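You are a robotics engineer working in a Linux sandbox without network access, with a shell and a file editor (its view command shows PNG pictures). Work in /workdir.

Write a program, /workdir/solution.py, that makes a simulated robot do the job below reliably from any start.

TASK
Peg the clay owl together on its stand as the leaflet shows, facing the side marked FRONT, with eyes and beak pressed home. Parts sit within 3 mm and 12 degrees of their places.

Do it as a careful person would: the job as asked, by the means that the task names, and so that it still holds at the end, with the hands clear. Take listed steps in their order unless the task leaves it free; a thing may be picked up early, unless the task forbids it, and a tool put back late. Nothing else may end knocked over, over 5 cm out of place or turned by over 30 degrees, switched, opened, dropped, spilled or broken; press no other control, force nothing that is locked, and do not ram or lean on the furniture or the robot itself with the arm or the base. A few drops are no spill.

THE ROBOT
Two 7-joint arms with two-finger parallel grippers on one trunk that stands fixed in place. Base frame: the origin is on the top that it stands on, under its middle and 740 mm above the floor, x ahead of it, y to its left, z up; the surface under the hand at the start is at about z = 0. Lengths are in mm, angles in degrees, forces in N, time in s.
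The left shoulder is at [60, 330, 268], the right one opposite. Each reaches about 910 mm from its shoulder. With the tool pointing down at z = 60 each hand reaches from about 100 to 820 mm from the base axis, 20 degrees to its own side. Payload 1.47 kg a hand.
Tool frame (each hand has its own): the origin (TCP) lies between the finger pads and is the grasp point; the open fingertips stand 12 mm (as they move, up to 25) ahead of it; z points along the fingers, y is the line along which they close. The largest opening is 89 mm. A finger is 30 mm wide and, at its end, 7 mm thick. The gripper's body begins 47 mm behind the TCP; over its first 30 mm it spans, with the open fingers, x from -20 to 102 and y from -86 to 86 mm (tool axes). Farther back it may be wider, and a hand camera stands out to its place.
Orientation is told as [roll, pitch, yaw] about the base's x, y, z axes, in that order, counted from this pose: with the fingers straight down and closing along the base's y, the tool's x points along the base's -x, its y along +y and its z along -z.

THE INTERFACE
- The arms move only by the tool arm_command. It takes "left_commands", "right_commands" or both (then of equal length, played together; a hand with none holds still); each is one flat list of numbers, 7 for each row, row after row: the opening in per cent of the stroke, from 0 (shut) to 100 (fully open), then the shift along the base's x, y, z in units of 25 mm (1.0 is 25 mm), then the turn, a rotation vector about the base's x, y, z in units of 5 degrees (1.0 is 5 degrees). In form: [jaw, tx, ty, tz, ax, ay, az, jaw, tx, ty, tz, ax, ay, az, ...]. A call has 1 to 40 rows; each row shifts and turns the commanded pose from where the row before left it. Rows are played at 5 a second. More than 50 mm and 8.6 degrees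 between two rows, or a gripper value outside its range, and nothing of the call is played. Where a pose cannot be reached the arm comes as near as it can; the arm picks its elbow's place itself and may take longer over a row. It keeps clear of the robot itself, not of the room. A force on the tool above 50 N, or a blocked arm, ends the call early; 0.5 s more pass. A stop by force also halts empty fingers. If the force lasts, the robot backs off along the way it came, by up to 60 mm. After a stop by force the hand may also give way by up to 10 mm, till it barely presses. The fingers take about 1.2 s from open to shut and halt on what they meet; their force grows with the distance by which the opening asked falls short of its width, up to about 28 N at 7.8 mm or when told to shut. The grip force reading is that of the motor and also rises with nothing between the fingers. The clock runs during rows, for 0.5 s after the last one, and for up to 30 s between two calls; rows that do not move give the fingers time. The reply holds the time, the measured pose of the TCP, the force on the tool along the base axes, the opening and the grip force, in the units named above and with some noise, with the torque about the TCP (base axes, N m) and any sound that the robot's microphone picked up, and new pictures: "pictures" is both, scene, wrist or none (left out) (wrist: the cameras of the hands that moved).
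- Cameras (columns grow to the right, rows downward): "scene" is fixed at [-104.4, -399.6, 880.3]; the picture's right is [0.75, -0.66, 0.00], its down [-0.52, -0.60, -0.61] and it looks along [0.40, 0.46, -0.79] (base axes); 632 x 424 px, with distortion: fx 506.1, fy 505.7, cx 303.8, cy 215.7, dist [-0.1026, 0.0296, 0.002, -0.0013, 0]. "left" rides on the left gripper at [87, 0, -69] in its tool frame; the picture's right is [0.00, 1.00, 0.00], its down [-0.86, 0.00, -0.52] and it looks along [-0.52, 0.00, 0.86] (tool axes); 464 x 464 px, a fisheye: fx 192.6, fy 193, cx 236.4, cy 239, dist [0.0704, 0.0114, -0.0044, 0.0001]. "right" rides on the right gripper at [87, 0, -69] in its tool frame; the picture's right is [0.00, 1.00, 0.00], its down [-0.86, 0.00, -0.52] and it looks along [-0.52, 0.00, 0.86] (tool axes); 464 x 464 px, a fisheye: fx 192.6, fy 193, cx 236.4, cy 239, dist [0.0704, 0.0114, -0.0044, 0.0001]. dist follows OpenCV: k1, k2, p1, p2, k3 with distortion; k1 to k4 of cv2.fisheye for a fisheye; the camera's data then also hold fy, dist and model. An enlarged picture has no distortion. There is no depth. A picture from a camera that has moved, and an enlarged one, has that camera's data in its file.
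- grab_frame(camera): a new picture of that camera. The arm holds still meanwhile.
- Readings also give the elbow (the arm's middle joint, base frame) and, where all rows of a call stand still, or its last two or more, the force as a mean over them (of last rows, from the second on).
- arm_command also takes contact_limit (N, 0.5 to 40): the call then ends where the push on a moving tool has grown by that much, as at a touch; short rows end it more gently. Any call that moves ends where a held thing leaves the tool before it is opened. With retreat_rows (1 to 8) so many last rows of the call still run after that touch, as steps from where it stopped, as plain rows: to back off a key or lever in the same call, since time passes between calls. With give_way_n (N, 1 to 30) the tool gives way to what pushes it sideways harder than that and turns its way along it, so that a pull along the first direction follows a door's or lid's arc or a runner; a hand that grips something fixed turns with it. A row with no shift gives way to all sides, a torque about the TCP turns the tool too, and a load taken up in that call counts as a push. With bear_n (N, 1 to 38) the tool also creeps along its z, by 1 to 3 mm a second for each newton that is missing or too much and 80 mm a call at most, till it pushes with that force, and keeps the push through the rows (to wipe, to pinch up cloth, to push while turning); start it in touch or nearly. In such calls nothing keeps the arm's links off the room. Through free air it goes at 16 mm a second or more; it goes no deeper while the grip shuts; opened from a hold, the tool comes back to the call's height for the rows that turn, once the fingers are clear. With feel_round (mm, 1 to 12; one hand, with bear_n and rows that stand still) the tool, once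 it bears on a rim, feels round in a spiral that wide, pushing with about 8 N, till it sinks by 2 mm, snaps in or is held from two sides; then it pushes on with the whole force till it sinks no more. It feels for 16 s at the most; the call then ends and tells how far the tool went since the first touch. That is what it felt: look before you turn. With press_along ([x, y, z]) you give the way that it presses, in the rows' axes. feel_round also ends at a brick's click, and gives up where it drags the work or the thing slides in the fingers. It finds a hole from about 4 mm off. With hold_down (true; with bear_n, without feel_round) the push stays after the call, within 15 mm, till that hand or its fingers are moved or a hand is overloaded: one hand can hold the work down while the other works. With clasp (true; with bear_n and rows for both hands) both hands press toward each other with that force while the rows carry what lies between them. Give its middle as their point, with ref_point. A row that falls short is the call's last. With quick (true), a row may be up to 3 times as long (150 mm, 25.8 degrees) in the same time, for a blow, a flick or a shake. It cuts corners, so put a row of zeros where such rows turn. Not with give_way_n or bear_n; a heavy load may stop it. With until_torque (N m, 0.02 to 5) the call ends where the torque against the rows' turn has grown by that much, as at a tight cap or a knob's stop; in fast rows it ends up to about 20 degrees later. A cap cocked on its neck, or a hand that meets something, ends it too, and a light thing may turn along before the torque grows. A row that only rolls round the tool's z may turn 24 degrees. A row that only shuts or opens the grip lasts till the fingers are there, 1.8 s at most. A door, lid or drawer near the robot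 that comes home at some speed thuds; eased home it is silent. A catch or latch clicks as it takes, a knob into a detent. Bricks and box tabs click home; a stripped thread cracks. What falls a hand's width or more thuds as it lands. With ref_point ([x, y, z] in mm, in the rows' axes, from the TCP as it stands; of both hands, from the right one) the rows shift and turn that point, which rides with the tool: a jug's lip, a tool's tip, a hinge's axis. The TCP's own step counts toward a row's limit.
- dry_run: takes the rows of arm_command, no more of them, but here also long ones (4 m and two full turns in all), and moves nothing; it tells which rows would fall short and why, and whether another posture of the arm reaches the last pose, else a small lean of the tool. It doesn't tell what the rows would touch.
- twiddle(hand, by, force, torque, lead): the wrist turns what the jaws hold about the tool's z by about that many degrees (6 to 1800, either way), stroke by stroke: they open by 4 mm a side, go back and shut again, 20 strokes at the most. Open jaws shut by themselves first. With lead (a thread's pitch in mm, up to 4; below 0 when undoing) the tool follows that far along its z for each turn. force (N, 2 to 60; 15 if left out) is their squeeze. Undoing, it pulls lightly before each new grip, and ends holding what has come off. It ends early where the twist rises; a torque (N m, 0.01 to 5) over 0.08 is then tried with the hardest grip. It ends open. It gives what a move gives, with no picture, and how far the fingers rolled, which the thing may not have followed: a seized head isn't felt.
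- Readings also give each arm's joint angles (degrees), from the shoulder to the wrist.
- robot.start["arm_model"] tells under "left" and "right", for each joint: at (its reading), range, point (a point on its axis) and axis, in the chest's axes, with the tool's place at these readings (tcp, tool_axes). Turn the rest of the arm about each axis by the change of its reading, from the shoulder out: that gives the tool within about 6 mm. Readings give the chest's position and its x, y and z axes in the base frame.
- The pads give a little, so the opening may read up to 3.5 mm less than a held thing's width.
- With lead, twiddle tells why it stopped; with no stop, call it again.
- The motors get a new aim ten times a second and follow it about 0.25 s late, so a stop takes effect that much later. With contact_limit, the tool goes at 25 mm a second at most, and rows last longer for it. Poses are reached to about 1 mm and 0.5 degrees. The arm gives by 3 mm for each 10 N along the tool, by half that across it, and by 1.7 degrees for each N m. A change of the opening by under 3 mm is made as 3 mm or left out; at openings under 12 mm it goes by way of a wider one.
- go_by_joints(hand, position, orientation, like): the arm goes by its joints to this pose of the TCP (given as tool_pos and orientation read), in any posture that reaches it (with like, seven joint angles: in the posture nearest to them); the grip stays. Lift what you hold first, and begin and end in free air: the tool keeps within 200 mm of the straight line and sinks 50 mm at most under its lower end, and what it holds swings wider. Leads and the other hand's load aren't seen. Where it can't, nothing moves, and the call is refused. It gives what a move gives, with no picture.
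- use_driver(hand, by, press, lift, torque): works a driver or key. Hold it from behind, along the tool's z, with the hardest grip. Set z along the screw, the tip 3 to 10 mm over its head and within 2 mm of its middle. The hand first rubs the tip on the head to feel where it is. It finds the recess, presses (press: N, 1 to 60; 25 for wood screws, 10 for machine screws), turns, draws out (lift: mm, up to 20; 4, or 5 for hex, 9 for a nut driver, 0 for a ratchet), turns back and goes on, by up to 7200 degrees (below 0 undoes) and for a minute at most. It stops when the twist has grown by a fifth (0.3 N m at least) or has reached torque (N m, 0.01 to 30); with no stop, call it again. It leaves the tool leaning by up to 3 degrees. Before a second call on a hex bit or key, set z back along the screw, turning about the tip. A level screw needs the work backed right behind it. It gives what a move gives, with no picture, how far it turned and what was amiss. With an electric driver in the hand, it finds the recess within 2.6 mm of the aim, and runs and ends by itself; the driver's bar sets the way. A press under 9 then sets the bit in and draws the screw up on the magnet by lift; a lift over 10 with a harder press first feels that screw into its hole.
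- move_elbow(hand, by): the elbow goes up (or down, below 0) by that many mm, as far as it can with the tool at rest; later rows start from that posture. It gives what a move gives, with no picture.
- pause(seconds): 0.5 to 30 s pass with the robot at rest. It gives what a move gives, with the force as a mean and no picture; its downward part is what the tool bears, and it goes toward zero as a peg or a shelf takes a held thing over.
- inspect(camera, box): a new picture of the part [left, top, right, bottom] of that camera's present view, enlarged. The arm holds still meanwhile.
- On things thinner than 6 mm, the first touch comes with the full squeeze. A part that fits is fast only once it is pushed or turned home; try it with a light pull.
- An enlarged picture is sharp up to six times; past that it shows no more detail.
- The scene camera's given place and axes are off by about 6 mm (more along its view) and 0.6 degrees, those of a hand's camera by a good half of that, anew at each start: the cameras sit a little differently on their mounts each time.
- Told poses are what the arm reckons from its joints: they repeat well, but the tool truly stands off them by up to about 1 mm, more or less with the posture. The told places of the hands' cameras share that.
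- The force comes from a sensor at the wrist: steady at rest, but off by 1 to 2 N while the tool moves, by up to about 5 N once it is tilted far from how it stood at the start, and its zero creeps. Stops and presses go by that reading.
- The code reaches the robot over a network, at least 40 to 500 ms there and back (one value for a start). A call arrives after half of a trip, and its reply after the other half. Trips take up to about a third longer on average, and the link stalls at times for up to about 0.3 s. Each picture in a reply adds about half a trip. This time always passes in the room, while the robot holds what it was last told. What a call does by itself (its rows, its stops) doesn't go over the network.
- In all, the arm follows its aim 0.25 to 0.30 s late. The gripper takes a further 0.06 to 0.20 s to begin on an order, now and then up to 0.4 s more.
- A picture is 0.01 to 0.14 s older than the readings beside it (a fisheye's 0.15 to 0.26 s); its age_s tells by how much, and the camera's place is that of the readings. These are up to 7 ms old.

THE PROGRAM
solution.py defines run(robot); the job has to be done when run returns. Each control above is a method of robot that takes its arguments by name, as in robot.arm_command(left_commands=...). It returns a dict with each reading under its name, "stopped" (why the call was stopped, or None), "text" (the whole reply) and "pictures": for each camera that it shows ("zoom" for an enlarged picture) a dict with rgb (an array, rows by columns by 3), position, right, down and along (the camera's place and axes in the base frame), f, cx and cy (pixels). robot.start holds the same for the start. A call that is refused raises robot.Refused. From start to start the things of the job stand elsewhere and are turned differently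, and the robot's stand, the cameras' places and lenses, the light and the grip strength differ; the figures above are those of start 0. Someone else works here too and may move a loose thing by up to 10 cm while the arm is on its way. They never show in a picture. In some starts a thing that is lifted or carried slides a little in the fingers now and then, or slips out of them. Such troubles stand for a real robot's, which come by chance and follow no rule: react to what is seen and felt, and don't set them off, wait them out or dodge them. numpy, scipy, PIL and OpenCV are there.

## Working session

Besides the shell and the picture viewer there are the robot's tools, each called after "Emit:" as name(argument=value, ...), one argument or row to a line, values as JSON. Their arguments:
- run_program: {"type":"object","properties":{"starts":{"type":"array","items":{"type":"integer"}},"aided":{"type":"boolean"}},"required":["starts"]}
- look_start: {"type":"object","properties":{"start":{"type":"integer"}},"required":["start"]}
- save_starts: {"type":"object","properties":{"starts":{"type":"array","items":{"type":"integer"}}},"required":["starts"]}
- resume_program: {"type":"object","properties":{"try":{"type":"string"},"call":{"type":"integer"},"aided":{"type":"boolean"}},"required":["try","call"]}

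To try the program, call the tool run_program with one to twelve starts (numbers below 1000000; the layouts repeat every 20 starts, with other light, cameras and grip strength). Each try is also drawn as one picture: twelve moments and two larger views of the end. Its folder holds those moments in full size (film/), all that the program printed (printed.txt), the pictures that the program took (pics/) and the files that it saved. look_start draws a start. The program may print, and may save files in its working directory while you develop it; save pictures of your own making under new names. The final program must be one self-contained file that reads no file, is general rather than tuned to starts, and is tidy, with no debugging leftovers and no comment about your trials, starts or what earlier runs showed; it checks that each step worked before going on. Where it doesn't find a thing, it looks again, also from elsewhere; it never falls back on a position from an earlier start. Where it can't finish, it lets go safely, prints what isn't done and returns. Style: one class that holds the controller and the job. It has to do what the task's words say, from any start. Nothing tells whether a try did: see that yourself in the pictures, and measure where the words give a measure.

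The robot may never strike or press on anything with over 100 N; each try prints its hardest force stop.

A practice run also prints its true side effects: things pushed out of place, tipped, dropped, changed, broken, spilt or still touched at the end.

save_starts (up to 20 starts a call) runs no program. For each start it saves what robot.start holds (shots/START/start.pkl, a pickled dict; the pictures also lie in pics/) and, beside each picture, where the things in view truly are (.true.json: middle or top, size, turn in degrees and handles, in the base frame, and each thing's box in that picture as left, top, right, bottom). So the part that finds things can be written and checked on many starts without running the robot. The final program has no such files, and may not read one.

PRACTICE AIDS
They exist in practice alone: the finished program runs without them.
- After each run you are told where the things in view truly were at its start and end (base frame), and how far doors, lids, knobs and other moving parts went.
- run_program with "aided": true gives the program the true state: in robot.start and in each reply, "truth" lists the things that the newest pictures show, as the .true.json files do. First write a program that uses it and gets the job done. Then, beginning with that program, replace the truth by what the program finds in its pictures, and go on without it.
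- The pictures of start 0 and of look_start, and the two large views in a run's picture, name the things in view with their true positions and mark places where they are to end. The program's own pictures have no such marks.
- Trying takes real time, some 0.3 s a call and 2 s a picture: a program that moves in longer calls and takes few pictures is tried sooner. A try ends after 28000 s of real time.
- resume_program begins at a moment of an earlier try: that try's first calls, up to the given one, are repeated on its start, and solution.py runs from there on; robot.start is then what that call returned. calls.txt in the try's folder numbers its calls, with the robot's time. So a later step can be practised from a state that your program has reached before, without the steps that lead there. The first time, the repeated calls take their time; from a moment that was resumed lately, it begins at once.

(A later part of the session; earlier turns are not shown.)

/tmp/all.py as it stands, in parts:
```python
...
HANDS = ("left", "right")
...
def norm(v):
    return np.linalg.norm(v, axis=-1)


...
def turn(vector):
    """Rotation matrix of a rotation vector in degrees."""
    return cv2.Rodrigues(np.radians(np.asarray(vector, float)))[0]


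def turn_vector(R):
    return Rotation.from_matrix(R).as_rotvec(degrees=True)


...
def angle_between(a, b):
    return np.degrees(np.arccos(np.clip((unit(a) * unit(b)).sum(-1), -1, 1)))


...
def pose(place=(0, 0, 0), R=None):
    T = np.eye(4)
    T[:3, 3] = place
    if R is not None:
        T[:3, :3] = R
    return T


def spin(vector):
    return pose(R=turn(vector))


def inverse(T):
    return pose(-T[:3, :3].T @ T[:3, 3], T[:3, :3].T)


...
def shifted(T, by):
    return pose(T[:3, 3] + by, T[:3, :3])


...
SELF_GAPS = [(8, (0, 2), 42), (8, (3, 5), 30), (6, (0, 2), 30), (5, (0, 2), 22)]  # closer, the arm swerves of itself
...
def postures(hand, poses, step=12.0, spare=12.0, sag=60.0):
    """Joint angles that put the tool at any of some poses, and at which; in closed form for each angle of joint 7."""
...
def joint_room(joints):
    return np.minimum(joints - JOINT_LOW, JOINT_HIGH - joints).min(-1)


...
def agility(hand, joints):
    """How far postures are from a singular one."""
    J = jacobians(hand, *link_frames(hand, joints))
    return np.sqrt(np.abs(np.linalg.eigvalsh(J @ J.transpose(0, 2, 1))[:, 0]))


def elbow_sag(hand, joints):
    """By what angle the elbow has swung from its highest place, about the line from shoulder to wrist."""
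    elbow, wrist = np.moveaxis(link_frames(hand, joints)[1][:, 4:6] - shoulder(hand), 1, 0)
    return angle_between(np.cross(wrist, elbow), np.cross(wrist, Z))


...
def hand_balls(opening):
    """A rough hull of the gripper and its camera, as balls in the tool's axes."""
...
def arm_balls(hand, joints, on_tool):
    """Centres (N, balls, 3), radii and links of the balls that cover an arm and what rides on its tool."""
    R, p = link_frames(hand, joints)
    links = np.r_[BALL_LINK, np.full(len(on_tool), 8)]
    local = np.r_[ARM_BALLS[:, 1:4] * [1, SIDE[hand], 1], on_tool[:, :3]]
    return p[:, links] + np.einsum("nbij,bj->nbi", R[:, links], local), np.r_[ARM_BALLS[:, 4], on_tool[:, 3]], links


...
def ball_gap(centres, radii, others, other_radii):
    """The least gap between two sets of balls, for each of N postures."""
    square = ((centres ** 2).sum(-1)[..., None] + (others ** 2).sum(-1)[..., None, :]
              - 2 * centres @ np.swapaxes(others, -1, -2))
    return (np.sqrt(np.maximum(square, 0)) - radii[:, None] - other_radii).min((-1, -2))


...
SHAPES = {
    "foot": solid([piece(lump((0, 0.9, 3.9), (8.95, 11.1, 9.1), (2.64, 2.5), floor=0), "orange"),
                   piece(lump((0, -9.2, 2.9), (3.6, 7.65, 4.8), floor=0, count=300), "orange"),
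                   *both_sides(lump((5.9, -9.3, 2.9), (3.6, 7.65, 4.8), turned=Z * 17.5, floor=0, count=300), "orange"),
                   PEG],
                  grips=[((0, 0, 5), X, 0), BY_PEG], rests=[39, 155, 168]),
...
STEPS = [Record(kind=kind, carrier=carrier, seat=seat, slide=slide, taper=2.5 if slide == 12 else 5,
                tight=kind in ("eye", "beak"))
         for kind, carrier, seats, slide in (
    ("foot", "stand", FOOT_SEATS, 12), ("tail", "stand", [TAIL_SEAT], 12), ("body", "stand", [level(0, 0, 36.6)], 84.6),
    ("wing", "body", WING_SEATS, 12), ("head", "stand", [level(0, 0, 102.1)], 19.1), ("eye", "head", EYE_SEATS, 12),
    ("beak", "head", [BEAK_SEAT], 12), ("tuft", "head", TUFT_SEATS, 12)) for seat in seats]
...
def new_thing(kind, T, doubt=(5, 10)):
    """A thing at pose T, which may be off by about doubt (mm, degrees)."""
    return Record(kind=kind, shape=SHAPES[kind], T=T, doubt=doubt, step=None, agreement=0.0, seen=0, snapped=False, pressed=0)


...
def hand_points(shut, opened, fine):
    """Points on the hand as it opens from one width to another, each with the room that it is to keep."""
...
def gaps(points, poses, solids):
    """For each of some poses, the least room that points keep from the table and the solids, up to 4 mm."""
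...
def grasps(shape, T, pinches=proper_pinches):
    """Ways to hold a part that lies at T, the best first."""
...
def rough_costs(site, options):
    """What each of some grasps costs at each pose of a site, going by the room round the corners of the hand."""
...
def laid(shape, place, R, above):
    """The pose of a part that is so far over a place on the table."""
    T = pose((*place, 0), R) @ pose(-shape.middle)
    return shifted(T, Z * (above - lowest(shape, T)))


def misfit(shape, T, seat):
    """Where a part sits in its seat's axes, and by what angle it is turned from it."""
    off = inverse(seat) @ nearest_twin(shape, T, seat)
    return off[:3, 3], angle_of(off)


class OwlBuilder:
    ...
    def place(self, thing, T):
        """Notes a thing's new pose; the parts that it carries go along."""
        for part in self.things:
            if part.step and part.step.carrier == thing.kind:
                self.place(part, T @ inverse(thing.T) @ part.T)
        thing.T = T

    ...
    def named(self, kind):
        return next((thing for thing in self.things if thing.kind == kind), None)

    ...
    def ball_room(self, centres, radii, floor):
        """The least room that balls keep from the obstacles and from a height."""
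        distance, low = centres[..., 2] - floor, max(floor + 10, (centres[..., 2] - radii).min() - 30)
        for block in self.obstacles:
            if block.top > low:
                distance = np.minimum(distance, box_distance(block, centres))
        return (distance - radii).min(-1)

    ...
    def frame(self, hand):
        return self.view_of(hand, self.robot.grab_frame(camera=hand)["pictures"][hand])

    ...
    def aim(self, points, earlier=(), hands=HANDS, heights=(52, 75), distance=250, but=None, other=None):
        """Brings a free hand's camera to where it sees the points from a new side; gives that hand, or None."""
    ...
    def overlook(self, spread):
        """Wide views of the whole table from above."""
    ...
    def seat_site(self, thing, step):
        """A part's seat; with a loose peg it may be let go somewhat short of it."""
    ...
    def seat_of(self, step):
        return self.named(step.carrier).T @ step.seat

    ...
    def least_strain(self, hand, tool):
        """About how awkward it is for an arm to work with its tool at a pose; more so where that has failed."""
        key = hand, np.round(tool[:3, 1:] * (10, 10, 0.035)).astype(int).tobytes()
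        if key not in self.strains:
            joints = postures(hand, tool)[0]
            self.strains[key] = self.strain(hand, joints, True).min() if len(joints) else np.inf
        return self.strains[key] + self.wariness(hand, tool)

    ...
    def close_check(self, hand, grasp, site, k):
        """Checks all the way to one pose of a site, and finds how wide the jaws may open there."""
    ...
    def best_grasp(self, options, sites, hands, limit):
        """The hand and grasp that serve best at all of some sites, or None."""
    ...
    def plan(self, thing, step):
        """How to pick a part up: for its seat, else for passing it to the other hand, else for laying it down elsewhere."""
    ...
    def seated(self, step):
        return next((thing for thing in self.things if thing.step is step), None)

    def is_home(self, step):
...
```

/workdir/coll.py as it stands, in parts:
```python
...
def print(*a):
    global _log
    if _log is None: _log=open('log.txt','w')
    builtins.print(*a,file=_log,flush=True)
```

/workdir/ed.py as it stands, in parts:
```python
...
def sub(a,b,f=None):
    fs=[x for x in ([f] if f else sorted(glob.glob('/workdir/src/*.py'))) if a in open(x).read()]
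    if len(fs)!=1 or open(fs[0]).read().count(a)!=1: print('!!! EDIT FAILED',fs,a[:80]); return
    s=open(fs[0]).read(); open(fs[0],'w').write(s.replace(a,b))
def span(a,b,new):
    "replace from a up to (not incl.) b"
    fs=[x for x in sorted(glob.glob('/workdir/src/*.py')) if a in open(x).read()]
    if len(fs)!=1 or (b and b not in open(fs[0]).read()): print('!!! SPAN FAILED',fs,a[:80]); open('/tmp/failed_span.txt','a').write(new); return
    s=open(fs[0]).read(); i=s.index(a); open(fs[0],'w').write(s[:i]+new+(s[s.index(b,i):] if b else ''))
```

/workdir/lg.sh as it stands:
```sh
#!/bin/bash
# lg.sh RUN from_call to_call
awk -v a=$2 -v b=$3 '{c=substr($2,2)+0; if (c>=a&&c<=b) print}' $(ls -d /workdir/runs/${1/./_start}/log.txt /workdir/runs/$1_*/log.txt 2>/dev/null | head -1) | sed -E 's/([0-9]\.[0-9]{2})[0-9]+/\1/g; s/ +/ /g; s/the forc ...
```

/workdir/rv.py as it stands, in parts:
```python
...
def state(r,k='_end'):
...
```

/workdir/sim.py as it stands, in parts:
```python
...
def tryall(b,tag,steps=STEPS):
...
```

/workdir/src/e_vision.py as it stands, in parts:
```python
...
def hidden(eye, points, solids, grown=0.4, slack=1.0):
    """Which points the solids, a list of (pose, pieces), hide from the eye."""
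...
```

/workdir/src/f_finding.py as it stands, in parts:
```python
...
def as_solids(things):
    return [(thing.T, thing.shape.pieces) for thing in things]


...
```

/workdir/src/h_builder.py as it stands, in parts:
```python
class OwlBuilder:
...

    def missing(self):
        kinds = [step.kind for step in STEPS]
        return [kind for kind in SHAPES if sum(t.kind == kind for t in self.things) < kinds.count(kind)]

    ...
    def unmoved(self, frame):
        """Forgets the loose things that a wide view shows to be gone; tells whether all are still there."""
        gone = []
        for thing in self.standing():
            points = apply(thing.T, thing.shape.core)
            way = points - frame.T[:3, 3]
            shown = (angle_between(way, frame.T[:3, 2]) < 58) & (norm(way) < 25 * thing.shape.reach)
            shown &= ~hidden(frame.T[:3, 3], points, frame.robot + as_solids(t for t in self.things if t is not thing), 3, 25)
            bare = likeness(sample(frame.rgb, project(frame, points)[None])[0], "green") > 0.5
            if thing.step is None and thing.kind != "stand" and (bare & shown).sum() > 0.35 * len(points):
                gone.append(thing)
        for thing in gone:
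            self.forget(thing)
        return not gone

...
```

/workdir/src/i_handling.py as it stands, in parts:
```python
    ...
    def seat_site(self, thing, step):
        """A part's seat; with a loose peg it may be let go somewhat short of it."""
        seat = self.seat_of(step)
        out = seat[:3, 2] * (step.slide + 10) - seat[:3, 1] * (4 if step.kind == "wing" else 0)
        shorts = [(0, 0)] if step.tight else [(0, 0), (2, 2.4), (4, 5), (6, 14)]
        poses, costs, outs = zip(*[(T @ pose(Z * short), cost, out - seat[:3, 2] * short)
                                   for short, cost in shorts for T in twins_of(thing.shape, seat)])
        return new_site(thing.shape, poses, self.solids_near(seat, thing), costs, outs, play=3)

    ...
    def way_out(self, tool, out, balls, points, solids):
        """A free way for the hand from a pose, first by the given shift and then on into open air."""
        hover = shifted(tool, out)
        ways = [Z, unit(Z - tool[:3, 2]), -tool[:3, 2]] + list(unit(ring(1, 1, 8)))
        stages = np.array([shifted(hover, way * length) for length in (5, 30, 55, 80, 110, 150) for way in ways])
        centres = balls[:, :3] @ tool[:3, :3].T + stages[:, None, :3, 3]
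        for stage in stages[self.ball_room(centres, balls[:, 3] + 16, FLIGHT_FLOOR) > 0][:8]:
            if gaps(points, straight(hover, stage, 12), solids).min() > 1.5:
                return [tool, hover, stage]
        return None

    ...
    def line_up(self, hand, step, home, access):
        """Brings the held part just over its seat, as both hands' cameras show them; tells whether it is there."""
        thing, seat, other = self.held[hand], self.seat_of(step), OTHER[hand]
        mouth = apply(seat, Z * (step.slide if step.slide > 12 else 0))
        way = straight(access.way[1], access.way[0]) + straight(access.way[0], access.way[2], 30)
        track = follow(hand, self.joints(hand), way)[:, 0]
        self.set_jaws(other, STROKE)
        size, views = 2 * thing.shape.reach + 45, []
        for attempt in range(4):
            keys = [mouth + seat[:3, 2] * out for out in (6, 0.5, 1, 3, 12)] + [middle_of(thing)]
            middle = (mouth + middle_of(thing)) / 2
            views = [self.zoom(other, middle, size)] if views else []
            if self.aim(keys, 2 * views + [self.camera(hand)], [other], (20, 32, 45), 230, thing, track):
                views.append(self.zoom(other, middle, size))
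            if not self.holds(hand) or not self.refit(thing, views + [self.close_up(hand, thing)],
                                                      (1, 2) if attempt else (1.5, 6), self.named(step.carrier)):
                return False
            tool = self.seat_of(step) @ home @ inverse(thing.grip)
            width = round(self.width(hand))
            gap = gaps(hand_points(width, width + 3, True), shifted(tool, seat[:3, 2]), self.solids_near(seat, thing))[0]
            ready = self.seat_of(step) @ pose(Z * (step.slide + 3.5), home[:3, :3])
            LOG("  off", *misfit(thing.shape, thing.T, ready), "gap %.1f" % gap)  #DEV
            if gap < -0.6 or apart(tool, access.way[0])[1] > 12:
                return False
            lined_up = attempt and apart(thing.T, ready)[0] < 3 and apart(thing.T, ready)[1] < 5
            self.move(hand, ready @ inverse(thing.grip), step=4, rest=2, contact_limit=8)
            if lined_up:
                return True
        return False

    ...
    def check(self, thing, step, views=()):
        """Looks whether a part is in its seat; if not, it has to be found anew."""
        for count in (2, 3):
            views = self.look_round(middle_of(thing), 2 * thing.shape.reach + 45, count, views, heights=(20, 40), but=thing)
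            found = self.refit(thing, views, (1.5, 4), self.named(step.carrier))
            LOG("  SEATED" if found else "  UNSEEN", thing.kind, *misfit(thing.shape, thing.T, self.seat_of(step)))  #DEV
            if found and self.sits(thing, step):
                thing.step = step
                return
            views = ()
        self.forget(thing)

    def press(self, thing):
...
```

```bash
cd /workdir; cat > t45.py <<'E'
from rv import *
b=state('018.17',9); step=STEPS[9]; t=b.named('beak')
for s in STEPS[6:9]: x=b.seated(s); print(s.kind,*misfit(x.shape,x.T,b.seat_of(s)))
seat=b.seat_site(t,step); G=grasps(t.shape,b.seat_of(step)); print(len(G))
t0=time.time()
R=rough_costs(seat,G); ok=[(g,k) for g,r in zip(G,R) for k in np.flatnonzero(r<np.inf)]
print('rough',len(ok),time.time()-t0)
for h in HANDS:
    ok2=[(g,k) for g,k in ok if b.least_strain(h,seat.poses[k]@g.tool)<np.inf]
    print(h,'strain',len(ok2),time.time()-t0)
    ok2.sort(key=lambda a:a[0].cost+seat.rough[a[0].key][a[1]]+b.least_strain(h,seat.poses[a[1]]@a[0].tool))
    for g,k in ok2[:14]:
        T=seat.poses[k]@g.tool; c=b.close_check(h,g,seat,k)
        print('  ',round(g.cost,1),seat.rough[g.key][k].round(1),round(b.least_strain(h,T),1),T[:3,2],T[:3,0],inverse(g.tool)[:3,3],c and round(c.cost,1))
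    x=b.best_grasp(G,[seat],[h],45); print(x and x.cost)
E
python3 t45.py; ./lg.sh 018.17 378 476 160 | grep -vE "down|width|spots"
```

```text
head [-0.98 -0.52 -0.51] 3.871150155468336
eye [ 0.84  0.19 -0.2 ] 5.11051821875847
eye [0.   0.05 0.59] 0.12827749750829587
 684 c378 refit head 2 [(0.98, 523), (0.92, 73)] [ 0.15 -0.14 0.08] 0.23
 684 c378 SEATED head [-0.2 0.21 -0.06] 0.35
 684 c378 ==== STEP 7 eye clock 815.4
 698 c378 PLAN eye right direct 10.0 [ 201.84 -208.71 20.61] tilts [49.0, 49.0] origin [16.6 -0. 24.83] 21
 705 c384 refit eye 1 [(0.88, 179)] [-0.5 0.2 0.77] 0.94
 710 c389 refit eye 1 [(0.98, 175)] [ 0.2 -0.05 -0.11] 0.11
 711 c389 deliver right (0.6, array([ 0.66, -0.19, -0.72])) None
 732 c399 refit eye 2 [(0.93, 268), (0.9, 287)] [ 0.12 0.04 -0.03] 0.66
 732 c399 off [-1.28 -0.39 5.91] 0.63 gap 3.8
 742 c404 refit eye 3 [(0.92, 322), (0.93, 458)] [-0.03 0.04 -0.02] 0.33
 742 c404 off [-0.34 0.12 0.49] 0.57 gap 3.8
 747 c407 push 5 [0.32 0.59 0.76] [-1.8 0.5 0.4] 21.1
 751 c408 SOUND heard 'snap'
 751 c408 STOP stopped in row 13 (right hand): LIMIT
 751 c408 home 20 [-0.4, 1.9, 1.6] 21.1
 755 c413 sought 0.61 0.44
 755 c413 refit eye 2 [(0.61, 95), (0.96, 442)] [-2.4 0.74 1.68] 6.22
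 755 c413 SEATED eye [ 0.84 0.19 -0.2 ] 5.11
 755 c413 ==== STEP 8 eye clock 890.3
 758 c413 PLAN eye left direct 11.5 [ 206.42 -258.66 20.61] tilts [40.0, 72.0] origin [14.36 0. 26.57] 21
 772 c423 refit eye 1 [(0.98, 179)] [0.29 1.74 0.84] 0.39
 777 c428 refit eye 1 [(0.97, 150)] [-0.21 -0.06 0.01] 0.17
 778 c428 deliver left (3.2, array([ 0.74, 0.6 , -0.31])) None
 783 c428 no route right 171 76
 795 c429 no route left 196 4
 822 c436 no route left 199 4
 854 c448 refit eye 2 [(0.81, 237), (0.89, 303)] [ 0.1 -0.5 0.05] 0.38
 854 c448 off [0.47 0.01 6.17] 0.27 gap 2.3
 863 c453 refit eye 3 [(0.81, 275), (0.94, 535)] [-0.03 0.27 -0.15] 0.27
 863 c453 off [-0.02 0.44 0.07] 0.48 gap 2.5
 868 c456 push 5 [-0.1 -0.36 1.03] [-2.3 -0.6 -0.3] 21.1
 872 c457 SOUND heard 'snap'
 872 c457 STOP stopped in row 11 (left hand): LIMIT
 872 c457 home 20 [-0.8, -0.8, 0.6] 21.1
 876 c462 refit eye 2 [(0.98, 161), (0.94, 427)] [-0.14 0.9 0.38] 1.02
 876 c462 SEATED eye [0. 0.05 0.59] 0.12
 876 c462 ==== STEP 9 beak clock 1016.0
 884 c462 PLAN beak left lay 20.3 [ 248.47 -204.5 24.97] tilts [0.0] origin [ 0. -0. 28.25] 13
 892 c463 no route right 197 51
 906 c471 refit beak 1 [(0.91, 70)] [ 0.33 0.21 -0.02] 0.03
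 911 c476 refit beak 1 [(0.89, 80)] [ 0.24 -0.27 0.18] 0.85
 916 c476 deliver left None None
 989 c476 lay [41, 30, 31, 32, 41, 41, 30]Traceback (most recent call last):
  File "/workdir/t45.py", line 4, in <module>
    seat=b.seat_site(t,step); G=grasps(t.shape,b.seat_of(step)); print(len(G))
  File "/tmp/all.py", line 1817, in seat_site
    for short, cost in shorts for T in twins_of(thing.shape, seat)])
                                                ^^^^^^^^^^^
AttributeError: 'NoneType' object has no attribute 'shape'
```

```bash
cd /workdir; sed -i "s/t=b.named('beak')/t=new_thing('beak',pose((248.5,-204.5,22)))/" t45.py; python3 t45.py; tail -12 runs/018_start17/log.txt | cut -c1-200
```

```text
head [-0.98 -0.52 -0.51] 3.871150155468336
eye [ 0.84  0.19 -0.2 ] 5.11051821875847
eye [0.   0.05 0.59] 0.12827749750829587
6362
rough 1216 8.99794340133667
left strain 1038 9.26002812385559
   6.0 0.0 0.0 [ 0.16  0.27 -0.95] [0.99 0.02 0.17] [18.67  0.   19.89] None
   6.0 0.0 0.0 [ 0.16  0.27 -0.95] [-0.99 -0.02 -0.17] [-18.67  -0.    19.89] None
   6.0 0.0 0.0 [ 0.33  0.27 -0.91] [ 0.94 -0.02  0.33] [18.3   0.   21.29] None
   6.0 0.0 0.0 [ 0.33  0.27 -0.91] [-0.94  0.02 -0.33] [-18.3   -0.    21.29] None
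   6.0 0.0 0.0 [ 0.33  0.27 -0.91] [ 0.94 -0.02  0.33] [18.3   0.   21.29] None
   6.0 0.0 0.0 [ 0.33  0.27 -0.91] [-0.94  0.02 -0.33] [-18.3   -0.    21.29] None
   6.0 0.0 0.0 [ 0.16  0.27 -0.95] [0.99 0.02 0.17] [18.67  0.   19.89] None
   6.0 0.0 0.0 [ 0.16  0.27 -0.95] [-0.99 -0.02 -0.17] [-18.67  -0.    19.89] None
   6.0 0.0 0.1 [ 0.  0. -1.] [1.   0.07 0.  ] [18.8  -0.   18.45] None
   6.0 0.0 0.1 [ 0.  0. -1.] [-1.   -0.07 -0.  ] [-18.8    0.    18.45] None
   6.0 0.0 0.1 [ 0.  0. -1.] [-1.   -0.07 -0.  ] [-18.8   -0.    18.45] None
   6.0 0.0 0.1 [ 0.  0. -1.] [1.   0.07 0.  ] [18.8   0.   18.45] None
   6.0 0.1 0.1 [-0.02  0.26 -0.97] [-1.   -0.07 -0.  ] [-18.8    0.    18.45] None
   6.0 0.1 0.1 [-0.02  0.26 -0.97] [1.   0.07 0.  ] [18.8  -0.   18.45] None
None
right strain 1034 10.105623006820679
   6.0 0.0 0.0 [ 0.17  0.01 -0.98] [-0.98 -0.07 -0.17] [-18.67  -0.    17.89] None
   6.0 0.0 0.0 [ 0.17  0.01 -0.98] [0.98 0.07 0.17] [18.67  0.   17.89] None
   6.0 0.0 0.0 [ 0.17  0.01 -0.98] [-0.98 -0.07 -0.17] [-18.67  -0.    17.89] None
   6.0 0.0 0.0 [ 0.17  0.01 -0.98] [0.98 0.07 0.17] [18.67  0.   17.89] None
   6.0 0.0 0.0 [ 0.17  0.01 -0.98] [-0.98 -0.07 -0.17] [-18.67  -0.    19.89] None
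   6.0 0.0 0.0 [ 0.17  0.01 -0.98] [0.98 0.07 0.17] [18.67  0.   19.89] None
   6.0 0.0 0.0 [ 0.36 -0.22 -0.91] [0.93 0.15 0.33] [18.3   0.   21.29] None
   6.0 0.0 0.0 [ 0.36 -0.22 -0.91] [-0.93 -0.15 -0.33] [-18.3   -0.    21.29] None
   6.0 0.0 0.0 [ 0.17  0.01 -0.98] [-0.98 -0.07 -0.17] [-18.67  -0.    19.89] None
   6.0 0.0 0.0 [ 0.17  0.01 -0.98] [0.98 0.07 0.17] [18.67  0.   19.89] None
   6.0 0.0 0.0 [ 0.36 -0.22 -0.91] [0.93 0.15 0.33] [18.3   0.   21.29] None
   6.0 0.0 0.0 [ 0.36 -0.22 -0.91] [-0.93 -0.15 -0.33] [-18.3   -0.    21.29] None
   6.0 0.0 0.0 [ 0.34  0.03 -0.94] [-0.94 -0.06 -0.34] [-18.3   -0.    21.29] None
   6.0 0.0 0.0 [ 0.34  0.03 -0.94] [0.94 0.06 0.34] [18.3   0.   21.29] None
None
7366 c1482   refit beak 1 [(0.98, 140)] [ 0.38 -0.03  0.21] 0.10532328250204877
7368 c1483   down [ 0.14  0.3  -0.61] [-0.2, -0.5, 0.7]
7369 c1484   width 13.2 [0.0, -0.4, 0.6] 27.5
7373 c1487   refit beak 1 [(0.91, 116)] [-0.12 -0.06  0.03] 0.9014387159697443
7383 c1487   deliver right None None
7512 c1487   lay [75, 77, 75, 79, 82, 80, 78, 78, 83, 78, 102, 84, 78, 79, 75, 78, 75, 75, 77, 79, 75, 77]
7543 c1495 forget beak
7550 c1503 spots [(array([ 181., -187.,   23.]), 'grey', 325, 2), (array([ 264., -197.,   25.]), 'grey', 452, 2), (array([ 258., -153.,   25.]), 'grey', 230, 2), (array([ 240., -252.,   10.]), 'grey',
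7556 c1511 spots [(array([ 243., -251.,   19.]), 'grey', 435, 3), (array([-41., 345.,  10.]), 'grey', 66, 1), (array([ 263., -197.,   12.]), 'grey', 505, 2), (array([ 179., -186.,   17.]), 'grey', 299
7563 c1519 spots [(array([ 260., -140.,   38.]), 'grey', 132, 4), (array([-39., 343.,  10.]), 'grey', 145, 1), (array([ -36., -351.,   10.]), 'grey', 93, 1), (array([ 179., -187.,   21.]), 'grey', 252
7569 c1527 spots [(array([ 245., -243.,   54.]), 'grey', 325, 2), (array([ 179., -188.,   15.]), 'grey', 290, 2), (array([ 259., -152.,   10.]), 'grey', 273, 1), (array([ 266., -196.,   20.]), 'grey',
7572 c1529 END {'arm_command': [941, 2477.1], 'inspect': [313, 153.7], 'grab_frame': [195, 113.4], 'dry_run': [80, 12.8]} clock 4012.0
```

```bash
cd /workdir; cat > t46.py <<'E'
from rv import *
b=state('018.17',9); step=STEPS[9]; t=new_thing('beak',pose((248.5,-204.5,22)))
for x in b.things: print(x.kind,x.T[:3,3],turn_vector(x.T[:3,:3]))
def why(h,g,site,k):
    tool, width, part = site.poses[k] @ g.tool, g.width, [(site.poses[k], site.shape.pieces)]
    passage = [shifted(tool, site.outs[k] * share) for share in (0, 0.1, 0.25, 0.45, 0.7, 1)]
    least = width + max(g.play, site.play); points = hand_points(width, least, True)
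    return gaps(points, tool, site.solids)[0], gaps(points, passage, site.solids).min(), gaps(hand_points(least, least, True), passage, part).min()
for fix in (0,1):
    if fix:
        for s in STEPS[7:9]: b.seated(s).T=b.seat_of(s)
    seat=b.seat_site(t,step); G=grasps(t.shape,b.seat_of(step))
    R=rough_costs(seat,G); ok=[(g,k) for g,r in zip(G,R) for k in np.flatnonzero(r<np.inf)]
    W=np.array([why('left',g,seat,k) for g,k in ok[::4]]); print(len(ok),np.percentile(W,[0,50,90,99,100],axis=0))
    for i in np.argsort(-W.min(1))[:6]:
        g,k=ok[4*i]; T=seat.poses[k]@g.tool; print(W[i],round(g.cost,1),g.width,T[:3,2],T[:3,1],inverse(g.tool)[:3,3])
    x=b.best_grasp(G,[seat],HANDS,45); print(x and x.cost)
E
python3 t46.py; ls runs/018_start17/pics | tail -8
```

```text
stand [261.45  50.8   -0.21] [ 0.01 -0.03  0.08]
low block [ 221.52 -182.37   -0.02] [ 0.   -0.    5.21]
tall block [322.51 250.11  -0.03] [0.03 0.08 0.1 ]
leaflet [386. 134.   0.] [0. 0. 0.]
eye [241.67  37.14 125.84] [-20.48 -88.82  26.32]
eye [240.81  60.88 126.72] [-82.47 -68.89  80.02]
wing [261.23  35.74  90.45] [ 1.21 -0.04 -1.94]
wing [261.52  65.21  90.19] [  -1.3    -3.07 -179.67]
tail [295.91  50.84  36.08] [  0.61  -0.16 -89.97]
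foot [226.42  66.55  36.45] [   0.07    0.53 -109.64]
head [260.43  50.25 101.38] [ 0.1  -0.07  3.95]
body [260.51  50.51  34.21] [-0.11  1.01  0.04]
foot [226.04  35.37  35.95] [ -0.09  -0.76 -69.73]
tuft [ 105.22 -172.89    6.46] [80.21 60.21 51.32]
tuft [152.22 136.65   6.62] [-38.54  98.8  -75.24]
1216 [[ -5.53 -12.61   1.2 ]
 [ -3.2   -3.72   1.2 ]
 [ -0.79  -1.18   1.46]
 [  0.55  -0.03   1.59]
 [  1.71   1.14   1.7 ]]
[1.14 1.14 1.2 ] 11.9 13 [ 0.77  0.05 -0.64] [ 0.07 -1.   -0.  ] [18.54 -0.   22.8 ]
[0.56 0.56 1.2 ] 11.9 13 [ 0.64  0.05 -0.77] [ 0.07 -1.   -0.  ] [19.56 -0.   21.78]
[-0.02 -0.02  1.2 ] 9.9 13 [ 0.77  0.05 -0.64] [ 0.07 -1.   -0.  ] [17.34 -0.   26.31]
[-0.02 -0.02  1.2 ] 8.8 13 [ 0.77  0.05 -0.64] [ 0.07 -1.   -0.  ] [17.34  0.   24.81]
[-0.05 -0.05  1.2 ] 8.7 13 [ 0.77  0.05 -0.64] [ 0.07 -1.   -0.  ] [17.34 -0.   22.81]
[-0.09 -0.09  1.2 ] 13.4 13 [ 0.77  0.05 -0.64] [ 0.07 -1.   -0.  ] [17.34 -0.   28.3 ]
None
1180 [[ -5.91 -12.47   1.2 ]
 [ -3.03  -3.58   1.2 ]
 [ -0.68  -1.35   1.51]
 [  1.46   0.71   1.7 ]
 [  1.94   1.43   1.7 ]]
[1.36 1.36 1.2 ] 11.9 13 [ 0.77  0.05 -0.64] [ 0.07 -1.   -0.  ] [18.54 -0.   22.8 ]
[1.41 1.41 1.2 ] 16.6 13 [ 0.77  0.05 -0.64] [ 0.07 -1.   -0.  ] [18.54 -0.   28.3 ]
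[1.43 1.43 1.2 ] 12.0 13 [ 0.77  0.05 -0.64] [ 0.07 -1.   -0.  ] [18.54 -0.   24.8 ]
[0.67 0.67 1.2 ] 16.6 13 [ 0.64  0.05 -0.77] [ 0.07 -1.   -0.  ] [19.56 -0.   27.28]
[0.28 0.28 1.2 ] 13.4 13 [ 0.77  0.05 -0.64] [ 0.07 -1.   -0.  ] [17.34 -0.   28.3 ]
[0.24 0.24 1.2 ] 11.4 13 [ 0.77  0.05 -0.64] [ 0.07 -1.   -0.  ] [17.34 -0.   27.31]
None
972_zoom.json
972_zoom.png
976_left.json
976_left.png
978_zoom.json
978_zoom.png
983_zoom.json
983_zoom.png
```

```bash
cd /workdir; cat > t47.py <<'E'
from rv import *
b=state('018.17',9); step=STEPS[9]; t=new_thing('beak',pose((248.5,-204.5,22)))
def terms(b,hand,J):
    c,r,l=arm_balls(hand,J,hand_balls(24)); out={}
    k=(l>=2)&(l<8); m=np.select([l==8,l==6],[10,12],32)
    out['obst']=b.ball_room(c[:,k],(r+m)[k],10); out['lim']=joint_room(J)-12; out['agil']=300*(agility(hand,J)-.095); out['sag']=65-elbow_sag(hand,J)
    for link,(f,la),gap in SELF_GAPS:
        a,bb=l==link,(f<=l)&(l<=la); out[link,f,la]=ball_gap(c[:,a],r[a],c[:,bb],r[bb])-gap
    return out
def why(h,g,site,k):
    tool, width, part = site.poses[k] @ g.tool, g.width, [(site.poses[k], site.shape.pieces)]
    passage = [shifted(tool, site.outs[k] * share) for share in (0, 0.1, 0.25, 0.45, 0.7, 1)]
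    least = width + max(g.play, site.play); points = hand_points(width, least, True)
    return gaps(points, passage, site.solids).min()
for s in STEPS[7:9]: b.seated(s).T=b.seat_of(s)
seat=b.seat_site(t,step); G=grasps(t.shape,b.seat_of(step))
R=rough_costs(seat,G); ok=[(g,k) for g,r in zip(G,R) for k in np.flatnonzero(r<np.inf)]
best={}
for g,k in ok:
    T=seat.poses[k]@g.tool; key=tuple(T[:3,::2].T.ravel().round(1)+0); w=why('left',g,seat,k)
    if w>best.get(key,(-1,))[0]: best[key]=w,g,k
for key,(w,g,k) in sorted(best.items(),key=lambda a:a[0][::-1]):
    T=seat.poses[k]@g.tool; o=[]
    g.slack=3
    for h in HANDS:
        for out in (0,22):
            J=postures(h,shifted(T,-X*out))[0]
            if not len(J): o.append('-');continue
            D=terms(b,h,J); m=np.min(list(D.values()),0); i=m.argmax(); o.append('%s:%.0f'%(min(D,key=lambda k:D[k][i]),m[i]))
        c=b.close_check(h,g,seat,k); o.append(c and round(c.cost,1))
    print(round(w,1),round(g.cost,1),T[:3,2],T[2,0].round(1),*o)
E
python3 t47.py
```

```text
-0.1 12.0 [ 0.5   0.04 -0.87] -0.5 lim:9 lim:10 1.2 lim:24 lim:23 0.0
0.0 12.0 [ 0.5   0.04 -0.87] 0.5 lim:9 lim:10 2.3 lim:24 lim:23 1.3
0.9 11.9 [ 0.64  0.05 -0.77] 0.6 lim:9 obst:9 inf lim:21 obst:9 inf
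1.5 13.1 [ 0.77  0.05 -0.64] 0.8 obst:-11 obst:-30 inf obst:-11 obst:-30 inf
-1.0 13.1 [ 0.75  0.22 -0.62] 0.7 obst:-11 obst:-33 inf obst:-11 obst:-33 inf
```

```bash
cd /workdir; ls runs/018_start17/pics | grep png | sort -n | tail -12; sed -n 12,60p src/b_arm.py; cat > t48.py <<'E'
from rv import *
b=state('018.17')
for x in b.things: print(x.kind,x.T[:3,3],turn_vector(x.T[:3,:3]))
print(b.edges)
E
python3 t48.py | grep -E "leaf|block|\[\["; grep "c1503 spots" runs/018_start17/log.txt
```

```text
1580_left.png
1582_left.png
1584_right.png
1586_right.png
1588_left.png
1590_left.png
1592_right.png
1594_right.png
1596_left.png
1598_left.png
1600_right.png
1602_right.png
LINK_SHAPES = {  # link: (radius, centre line)
    0: (48, [(0, 0, -250), (0, 0, -100)]),
    1: (47, [(0, 0, -60), (0, -8, 5), (0, 45, 0)]),
    2: (46, [(0, 85, -3), (0, 85, 100), (0, 0, 115), (0, 0, 170)]),
    3: (44, [(0, 0, 215), (0, 0, 265), (52.5, 5, 293), (52.5, -40, 293)]),
    4: (42, [(52.5, -78, 293), (-22, -80, 385), (-25, 3, 390), (-25, 0, 440)]),
    5: (38, [(-25, 0, 480), (-25, 0, 510), (-25, -68, 565), (-25, -70, 638)]),
    6: (41, [(-25, -30, 635), (-25, 10, 633), (-101, 0, 628), (-101, 0, 720)]),
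}
SELF_GAPS = [(8, (0, 2), 42), (8, (3, 5), 30), (6, (0, 2), 30), (5, (0, 2), 22)]  # closer, the arm swerves of itself
MEETING_GAPS = [(8, 6, 30), (6, 8, 30), (6, 6, 42)]  # between the arms, up to these links, while the hands meet


def beads(line, spacing):
    """Points along a line of straight pieces."""
    line = np.array(line, float)
    out = [line[:1]]
    for a, b in zip(line, line[1:]):
        out.append(np.linspace(a, b, int(np.ceil(norm(b - a) / spacing)) + 1)[1:])
    return np.concatenate(out)


ARM_BALLS = np.array([[link, *(p - JOINT_POINTS[max(link - 1, 0)]), radius]
                      for link, (radius, line) in LINK_SHAPES.items() for p in beads(line, 48)])
BALL_LINK = ARM_BALLS[:, 0].astype(int)


def shoulder(hand):
    return np.array([60, -330 * SIDE[hand], 268])


def axis_turns(axis, angles):
    """Rotation matrices about y (axis 1) or z (axis 2), for an array of angles in radians."""
    c, s = np.cos(angles), np.sin(angles)
    i, j = (2, 0) if axis == 1 else (0, 1)
    R = np.zeros(np.shape(angles) + (3, 3))
    R[..., axis, axis] = 1
    R[..., i, i] = R[..., j, j] = c
    R[..., i, j], R[..., j, i] = -s, s
    return R


def link_frames(hand, joints):
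    """Rotations and origins of the base, the seven links and the tool, for N postures."""
    q = np.radians(np.atleast_2d(joints))
    R = np.zeros((len(q), 9, 3, 3))
    p = np.zeros((len(q), 9, 3))
    R[:, 0], p[:, :2] = np.eye(3), shoulder(hand)
    for i in range(7):
low block [ 221.52 -182.37   -0.02] [ 0.   -0.    5.21]
tall block [322.51 250.11  -0.03] [0.03 0.08 0.1 ]
leaflet [386. 134.   0.] [0. 0. 0.]
[[-150. -552.]
7550 c1503 spots [(array([ 181., -187.,   23.]), 'grey', 325, 2), (array([ 264., -197.,   25.]), 'grey', 452, 2), (array([ 258., -153.,   25.]), 'grey', 230, 2), (array([ 240., -252.,   10.]), 'grey', 652, 1), (array([ 259., -133.,   25.]), 'grey', 94, 2), (array([ 187., -230.,   22.]), 'grey', 69, 2)]
```

```bash
cd /workdir; python3 t48.py | tail -2; python3 mont.py v/a.jpg 3 1 runs/018_start17/pics/{1584,1586,1602}_right.png; cat mont.py; sed -n 100,121p src/f_finding.py
```

```text
[[-150. -552.]
 [ 654.  644.]]
import sys
from PIL import Image
def mont(files,out,cols=3,scale=1):
    ims=[Image.open(f).convert('RGB') if isinstance(f,str) else Image.fromarray(f) for f in files]
    w=max(i.width for i in ims);h=max(i.height for i in ims)
    rows=(len(ims)+cols-1)//cols
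    W=Image.new('RGB',(w*cols,h*rows))
    for k,i in enumerate(ims): W.paste(i,((k%cols)*w,(k//cols)*h))
    if scale!=1: W=W.resize((int(W.width*scale),int(W.height*scale)),Image.LANCZOS)
    W.save(out)
if __name__=='__main__':
    mont(sys.argv[4:],sys.argv[1],int(sys.argv[2]),float(sys.argv[3]))
    mask = hidden(view.T[:3, 3], points, solids, grown).reshape(grid.shape[:2])
    return cv2.resize(mask.astype(np.float32), None, fx=4, fy=4)[:height, :width] > 0.2


def from_above(view, z=0.0):
    """A view turned straight down, so that the plane at height z appears as a map."""
    eye = view.T[:3, 3]
    f = (eye[2] - z) / MAP_STEP
    cx, cy = (eye[:2] - MAP_CORNER) * [1, -1] / MAP_STEP
    grid = np.dstack(np.meshgrid(*map(np.arange, MAP_SIZE))) * [MAP_STEP, -MAP_STEP] + MAP_CORNER
    pixels = project(view, np.dstack([grid, np.full(grid.shape[:2], z)]))
    if view.shown is None:
        view.shown = np.uint8(~covered(view, view.robot, 8) & (view.rgb.max(-1) > 12))
        view.shown = cv2.erode(view.shown, np.ones((5, 5), np.uint8), borderValue=0)
    return Record(T=pose(eye, np.diag([1.0, -1, -1])), rgb=sample(view.rgb, pixels), shown=sample(view.shown, pixels) > 0,
                  lens=Record(K=np.array([[f, 0, cx], [0, f, cy], [0, 0, 1]]), model=None, dist=()), robot=[])


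def table_edges(views):
    """The least and greatest x and y of the green top, and whether a wall stands at its left and its right."""
    maps = [from_above(view) for view in views]
    shown = sum(m.shown.astype(int) for m in maps)
```

View /workdir/v/a.jpg

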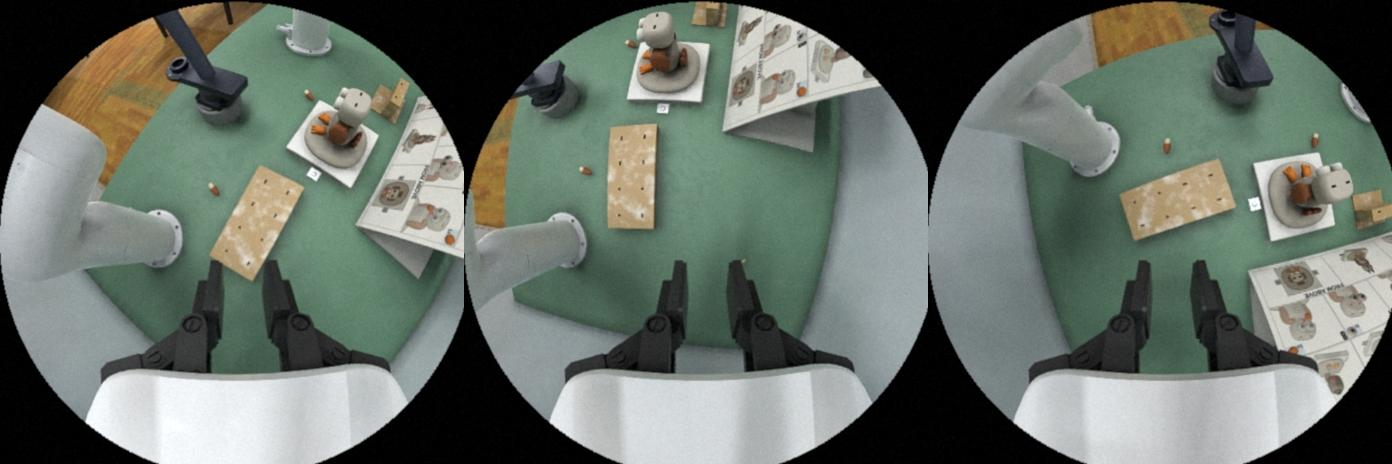

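```bash
cd /workdir; cp -r src old/src_d
cat ed.py; grep -n "def hand_balls" -A16 src/b_arm.py; grep -n "def hidden" -A22 src/e_vision.py src/c_solids.py src/f_finding.py | cut -d- -f3- | cut -c1-150
cat > e1.py <<'E'
from ed import *
sub("shorts = [(0, 0)] if step.tight else [(0, 0), (2, 2.4), (4, 5), (6, 14)]",
    'shorts = {"eye": [(0, 0)], "beak": [(0, 0), (1.3, 5)]}.get(step.kind, [(0, 0), (2, 2.4), (4, 5), (6, 14)])')
sub('''"""A part's seat; with a loose peg it may be let go somewhat short of it."""''',
    '''"""A part's seat; at a cost, the hand need only have room to bring it somewhat short of it."""''')
sub('''        centres = balls[:, :3] @ tool[:3, :3].T + stages[:, None, :3, 3]
''','''        balls = np.r_[balls, WRIST_BALLS]
        centres = balls[:, :3] @ tool[:3, :3].T + stages[:, None, :3, 3]
''')
sub('''SELF_GAPS = [''','''WRIST_BALLS = np.array([[0, 0, -215, 58], [0, 0, -275, 60]])  # in the tool's axes, with room to spare
SELF_GAPS = [''')
sub('''                thing.step = step
                return
''','''                thing.step = step
                if step.tight and self.is_home(step):
                    thing.T = self.seat_of(step)
                return
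''')
span('''    def missing(self):''','''    def missing(self):''','''    def missing(self):''') if 0 else 0
sub('''    def missing(self):''','''    def in_sight(self, frame, points, farthest, but=None):
        eye, solids = frame.T[:3, 3], frame.robot + as_solids(t for t in self.things if t is not but)
        return ((angle_between(points - eye, frame.T[:3, 2]) < 58) & (norm(points - eye) < farthest)
                & ~hidden(eye, points, solids, 3, 25))

    def search(self, earlier):
        """More wide views, of the places that the earlier ones show least."""
        (_, right), (far, left) = self.edges
        places = np.array(list(product(np.arange(0, far - 20, 30), np.arange(right + 30, min(left, 600), 30), [10])))
        near, frames = np.exp(-(norm(places[:, None] - places) / 90) ** 2), []
        odds = np.where(hidden(np.array([100, 0, 900]), places, as_solids(self.things)), 0.05, 1)
        for _ in range(4):
            shown = sum(self.in_sight(frame, places, 520) for frame in earlier + frames)
            k = (near @ (odds * 0.2 ** shown) * self.random.uniform(0.8, 1, len(places))).argmax()
            odds *= 1 - 0.9 * near[k]
            hand = self.aim(places[k], heights=(80, 55), distance=380)
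            frames += [self.frame(hand)] if hand else []
        return frames

    def missing(self):''')
sub('''        for attempt in range(4):
            if not self.missing():
                return
            frames = frames if frames and not attempt else self.overlook(40 * attempt)
''','''        earlier = []
        for attempt in range(5):
            if not self.missing():
                return
            frames = self.search(earlier) if attempt % 3 else frames if frames and not attempt else self.overlook(25 * attempt)
            earlier += frames
''')
sub('''            way = points - frame.T[:3, 3]
            shown = (angle_between(way, frame.T[:3, 2]) < 58) & (norm(way) < 25 * thing.shape.reach)
            shown &= ~hidden(frame.T[:3, 3], points, frame.robot + as_solids(t for t in self.things if t is not thing), 3, 25)
''','''            shown = self.in_sight(frame, points, 25 * thing.shape.reach, thing)
''')
E
PYTHONPATH=. python3 e1.py; cat > t49.py <<'E'
from rv import *
b=state('018.17',9); step=STEPS[9]; t=new_thing('beak',pose((248.5,-204.5,22))); b.things.append(t)
for s in STEPS[7:9]: b.seated(s).T=b.seat_of(s)
for yaw in (0,-4,-9,4):
    h=b.named('head'); T0=h.T; b.place(h,T0@spin(Z*yaw))
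    for T in (pose((248.5,-204.5,22)), laid(t.shape,(450,-329),turn(X*92),0)):
        t.T=T; t0=time.time(); p=b.plan(t,step); print(yaw,p.how,p.hand,round(p.cost,1),[(a.way[0][:3,2],round(a.cost,1)) for a in p.accesses],round(time.time()-t0))
    b.place(h,T0)
E
python3 t49.py
```

```text
import glob
def sub(a,b,f=None):
    fs=[x for x in ([f] if f else sorted(glob.glob('/workdir/src/*.py'))) if a in open(x).read()]
    if len(fs)!=1 or open(fs[0]).read().count(a)!=1: print('!!! EDIT FAILED',fs,a[:80]); return
    s=open(fs[0]).read(); open(fs[0],'w').write(s.replace(a,b))
def span(a,b,new):
    "replace from a up to (not incl.) b"
    fs=[x for x in sorted(glob.glob('/workdir/src/*.py')) if a in open(x).read()]
    if len(fs)!=1 or (b and b not in open(fs[0]).read()): print('!!! SPAN FAILED',fs,a[:80]); open('/tmp/failed_span.txt','a').write(new); return
    s=open(fs[0]).read(); i=s.index(a); open(fs[0],'w').write(s[:i]+new+(s[s.index(b,i):] if b else ''))
165:def hand_balls(opening):
166-    """A rough hull of the gripper and its camera, as balls in the tool's axes."""
167-    y, z = knuckle(opening)
168-    half = [(0, 14, -125, 42), (0, 20, -95, 38), (0, 25, -68, 30), (0, y - 4, z, 22),
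169-            (0, y - 18, z + 24, 20), (7, y - 22, z + 51, 12), (-7, y - 22, z + 51, 12)]
170-    camera = [(50, 0, -112, 20), (70, 0, -95, 20), (92, 0, -78, 26)]
171-    return np.array(half + [(a, -b, c, r) for a, b, c, r in half] + camera, float)
172-
173-
174-def arm_balls(hand, joints, on_tool):
175-    """Centres (N, balls, 3), radii and links of the balls that cover an arm and what rides on its tool."""
176-    R, p = link_frames(hand, joints)
177-    links = np.r_[BALL_LINK, np.full(len(on_tool), 8)]
178-    local = np.r_[ARM_BALLS[:, 1:4] * [1, SIDE[hand], 1], on_tool[:, :3]]
179-    return p[:, links] + np.einsum("nbij,bj->nbi", R[:, links], local), np.r_[ARM_BALLS[:, 4], on_tool[:, 3]], links
180-
181-
src/e_vision.py:61:def hidden(eye, points, solids, grown=0.4, slack=1.0):
    """Which points the solids, a list of (pose, pieces), hide from the eye."""
    out = np.zeros(len(points), bool)
    length = norm(points - eye)
    for T, pieces in solids:
        into = inverse(T)
        start, ends = apply(into, eye), apply(into, points)
        ways = (ends - start) / length[:, None]
        for part in pieces:
            to = part.middle - start
            if part.colour == "camera" and norm(to) < 70:
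                continue
            along = np.clip(ways @ to, 0, length)
            near = ~out & (to @ to - along * (2 * (ways @ to) - along) < (part.reach + grown) ** 2)
            if near.any():
                out[near] = ray_span(part, start, ends[near], grown) < 1 - slack / length[near]
    return out


def outline(shape, T, view, solids=(), spacing=5.0):
    """The visible edge points of a shape at T, in its own axes, with their normals and colours."""
    into = inverse(view.T) @ T
    eye = inverse(into)[:3, 3]
0 direct right 16.1 [(array([ 0.64,  0.05, -0.77]), 5.6), (array([-0.54,  0.54, -0.64]), 0.3)] 7
0 lay right 22.0 [(array([ 0.  ,  0.03, -1.  ]), 0.1)] 10
-4 direct left 14.9 [(array([ 0.64,  0.  , -0.77]), 5.2), (array([-0.66, -0.38, -0.64]), 0.5)] 7
-4 lay right 22.0 [(array([ 0.  ,  0.03, -1.  ]), 0.1)] 11
-9 direct left 18.8 [(array([ 0.76, -0.07, -0.64]), 10.1), (array([-0.56, -0.32, -0.77]), 0.0)] 11
-9 lay right 22.0 [(array([ 0.  ,  0.03, -1.  ]), 0.1)] 15
4 direct right 16.1 [(array([ 0.64,  0.09, -0.77]), 5.6), (array([-0.54,  0.54, -0.64]), 0.3)] 7
4 lay right 22.0 [(array([ 0.  ,  0.03, -1.  ]), 0.1)] 13
```

```bash
cd /workdir; cat > t49.py <<'E'
from rv import *
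for S in range(3):
    os.environ['S']=str(S)
    b=state('018.17',9); step=STEPS[9]; t=new_thing('beak',laid(SHAPES['beak'],[(450,-329),(150,40),(200,300)][S],turn(Z*70*S)@turn(X*92),0)); b.things.append(t)
    for s in STEPS[7:9]: b.seated(s).T=b.seat_of(s)
    tryall(b,S,[step])
E
timeout 560 python3 t49.py
```

```text
0 | beak r0/2 F LAY l1/2 P >4/40 (193s) calls 45 rows 396
1 | beak r0/2 F LAY r2/2 P >5/39 (175s) calls 45 rows 407
2 | beak r4/2 F LAY l3/2 P >4/39 (132s) calls 47 rows 403
```

```bash
cd /workdir; cat build.py; grep "==== STEP" runs/018_start16/log.txt; ls runs/018_start16/*.pkl; cat src/a_geometry.py | grep -E "^def " 
```

```text
"build.py [final | resume STATE.pkl]"
import glob,sys,re
s=''.join(open(f).read() for f in sorted(glob.glob('/workdir/src/[a-z]_*.py')))
if sys.argv[1:2]==['final']:
    out=[]
    for l in s.split('\n'):
        if '#DEV:' in l: out.append(re.match(' *',l)[0]+l.split('#DEV:')[1])
        elif '#DEV' not in l: out.append(l)
    s='\n'.join(out)
else:
    s+=open('/workdir/devtail.py').read()+'RESUME = %r\n'%(open(sys.argv[2],'rb').read() if sys.argv[1:2]==['resume'] else None)
open('/workdir/solution.py','w').write(s);compile(s,'s','exec');print(len(s.split('\n')),'lines')
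 160 c91 ==== STEP 0 foot clock 240.3
1738 c837 ==== STEP 0 foot clock 2187.6
2385 c1178 ==== STEP 1 foot clock 3028.5
2857 c1465 ==== STEP 1 foot clock 3682.2
runs/018_start16/state0.pkl
runs/018_start16/state1.pkl
runs/018_start16/state_end.pkl
def norm(v):
def unit(v):
def turn(vector):
def turn_vector(R):
def angle_of(R):
def angle_between(a, b):
def turn_onto(a, b):
def pose(place=(0, 0, 0), R=None):
def spin(vector):
def inverse(T):
def apply(T, points):
def shifted(T, by):
def between(A, B, share):
def apart(A, B):
def tool_pose(reply, hand):
def orientation_of(T):
def camera_pose(picture):
def lens_of(picture):
def to_pixels(lens, points):
def project(view, points):
def rays(view, pixels):
def at_height(view, pixels, z):
```

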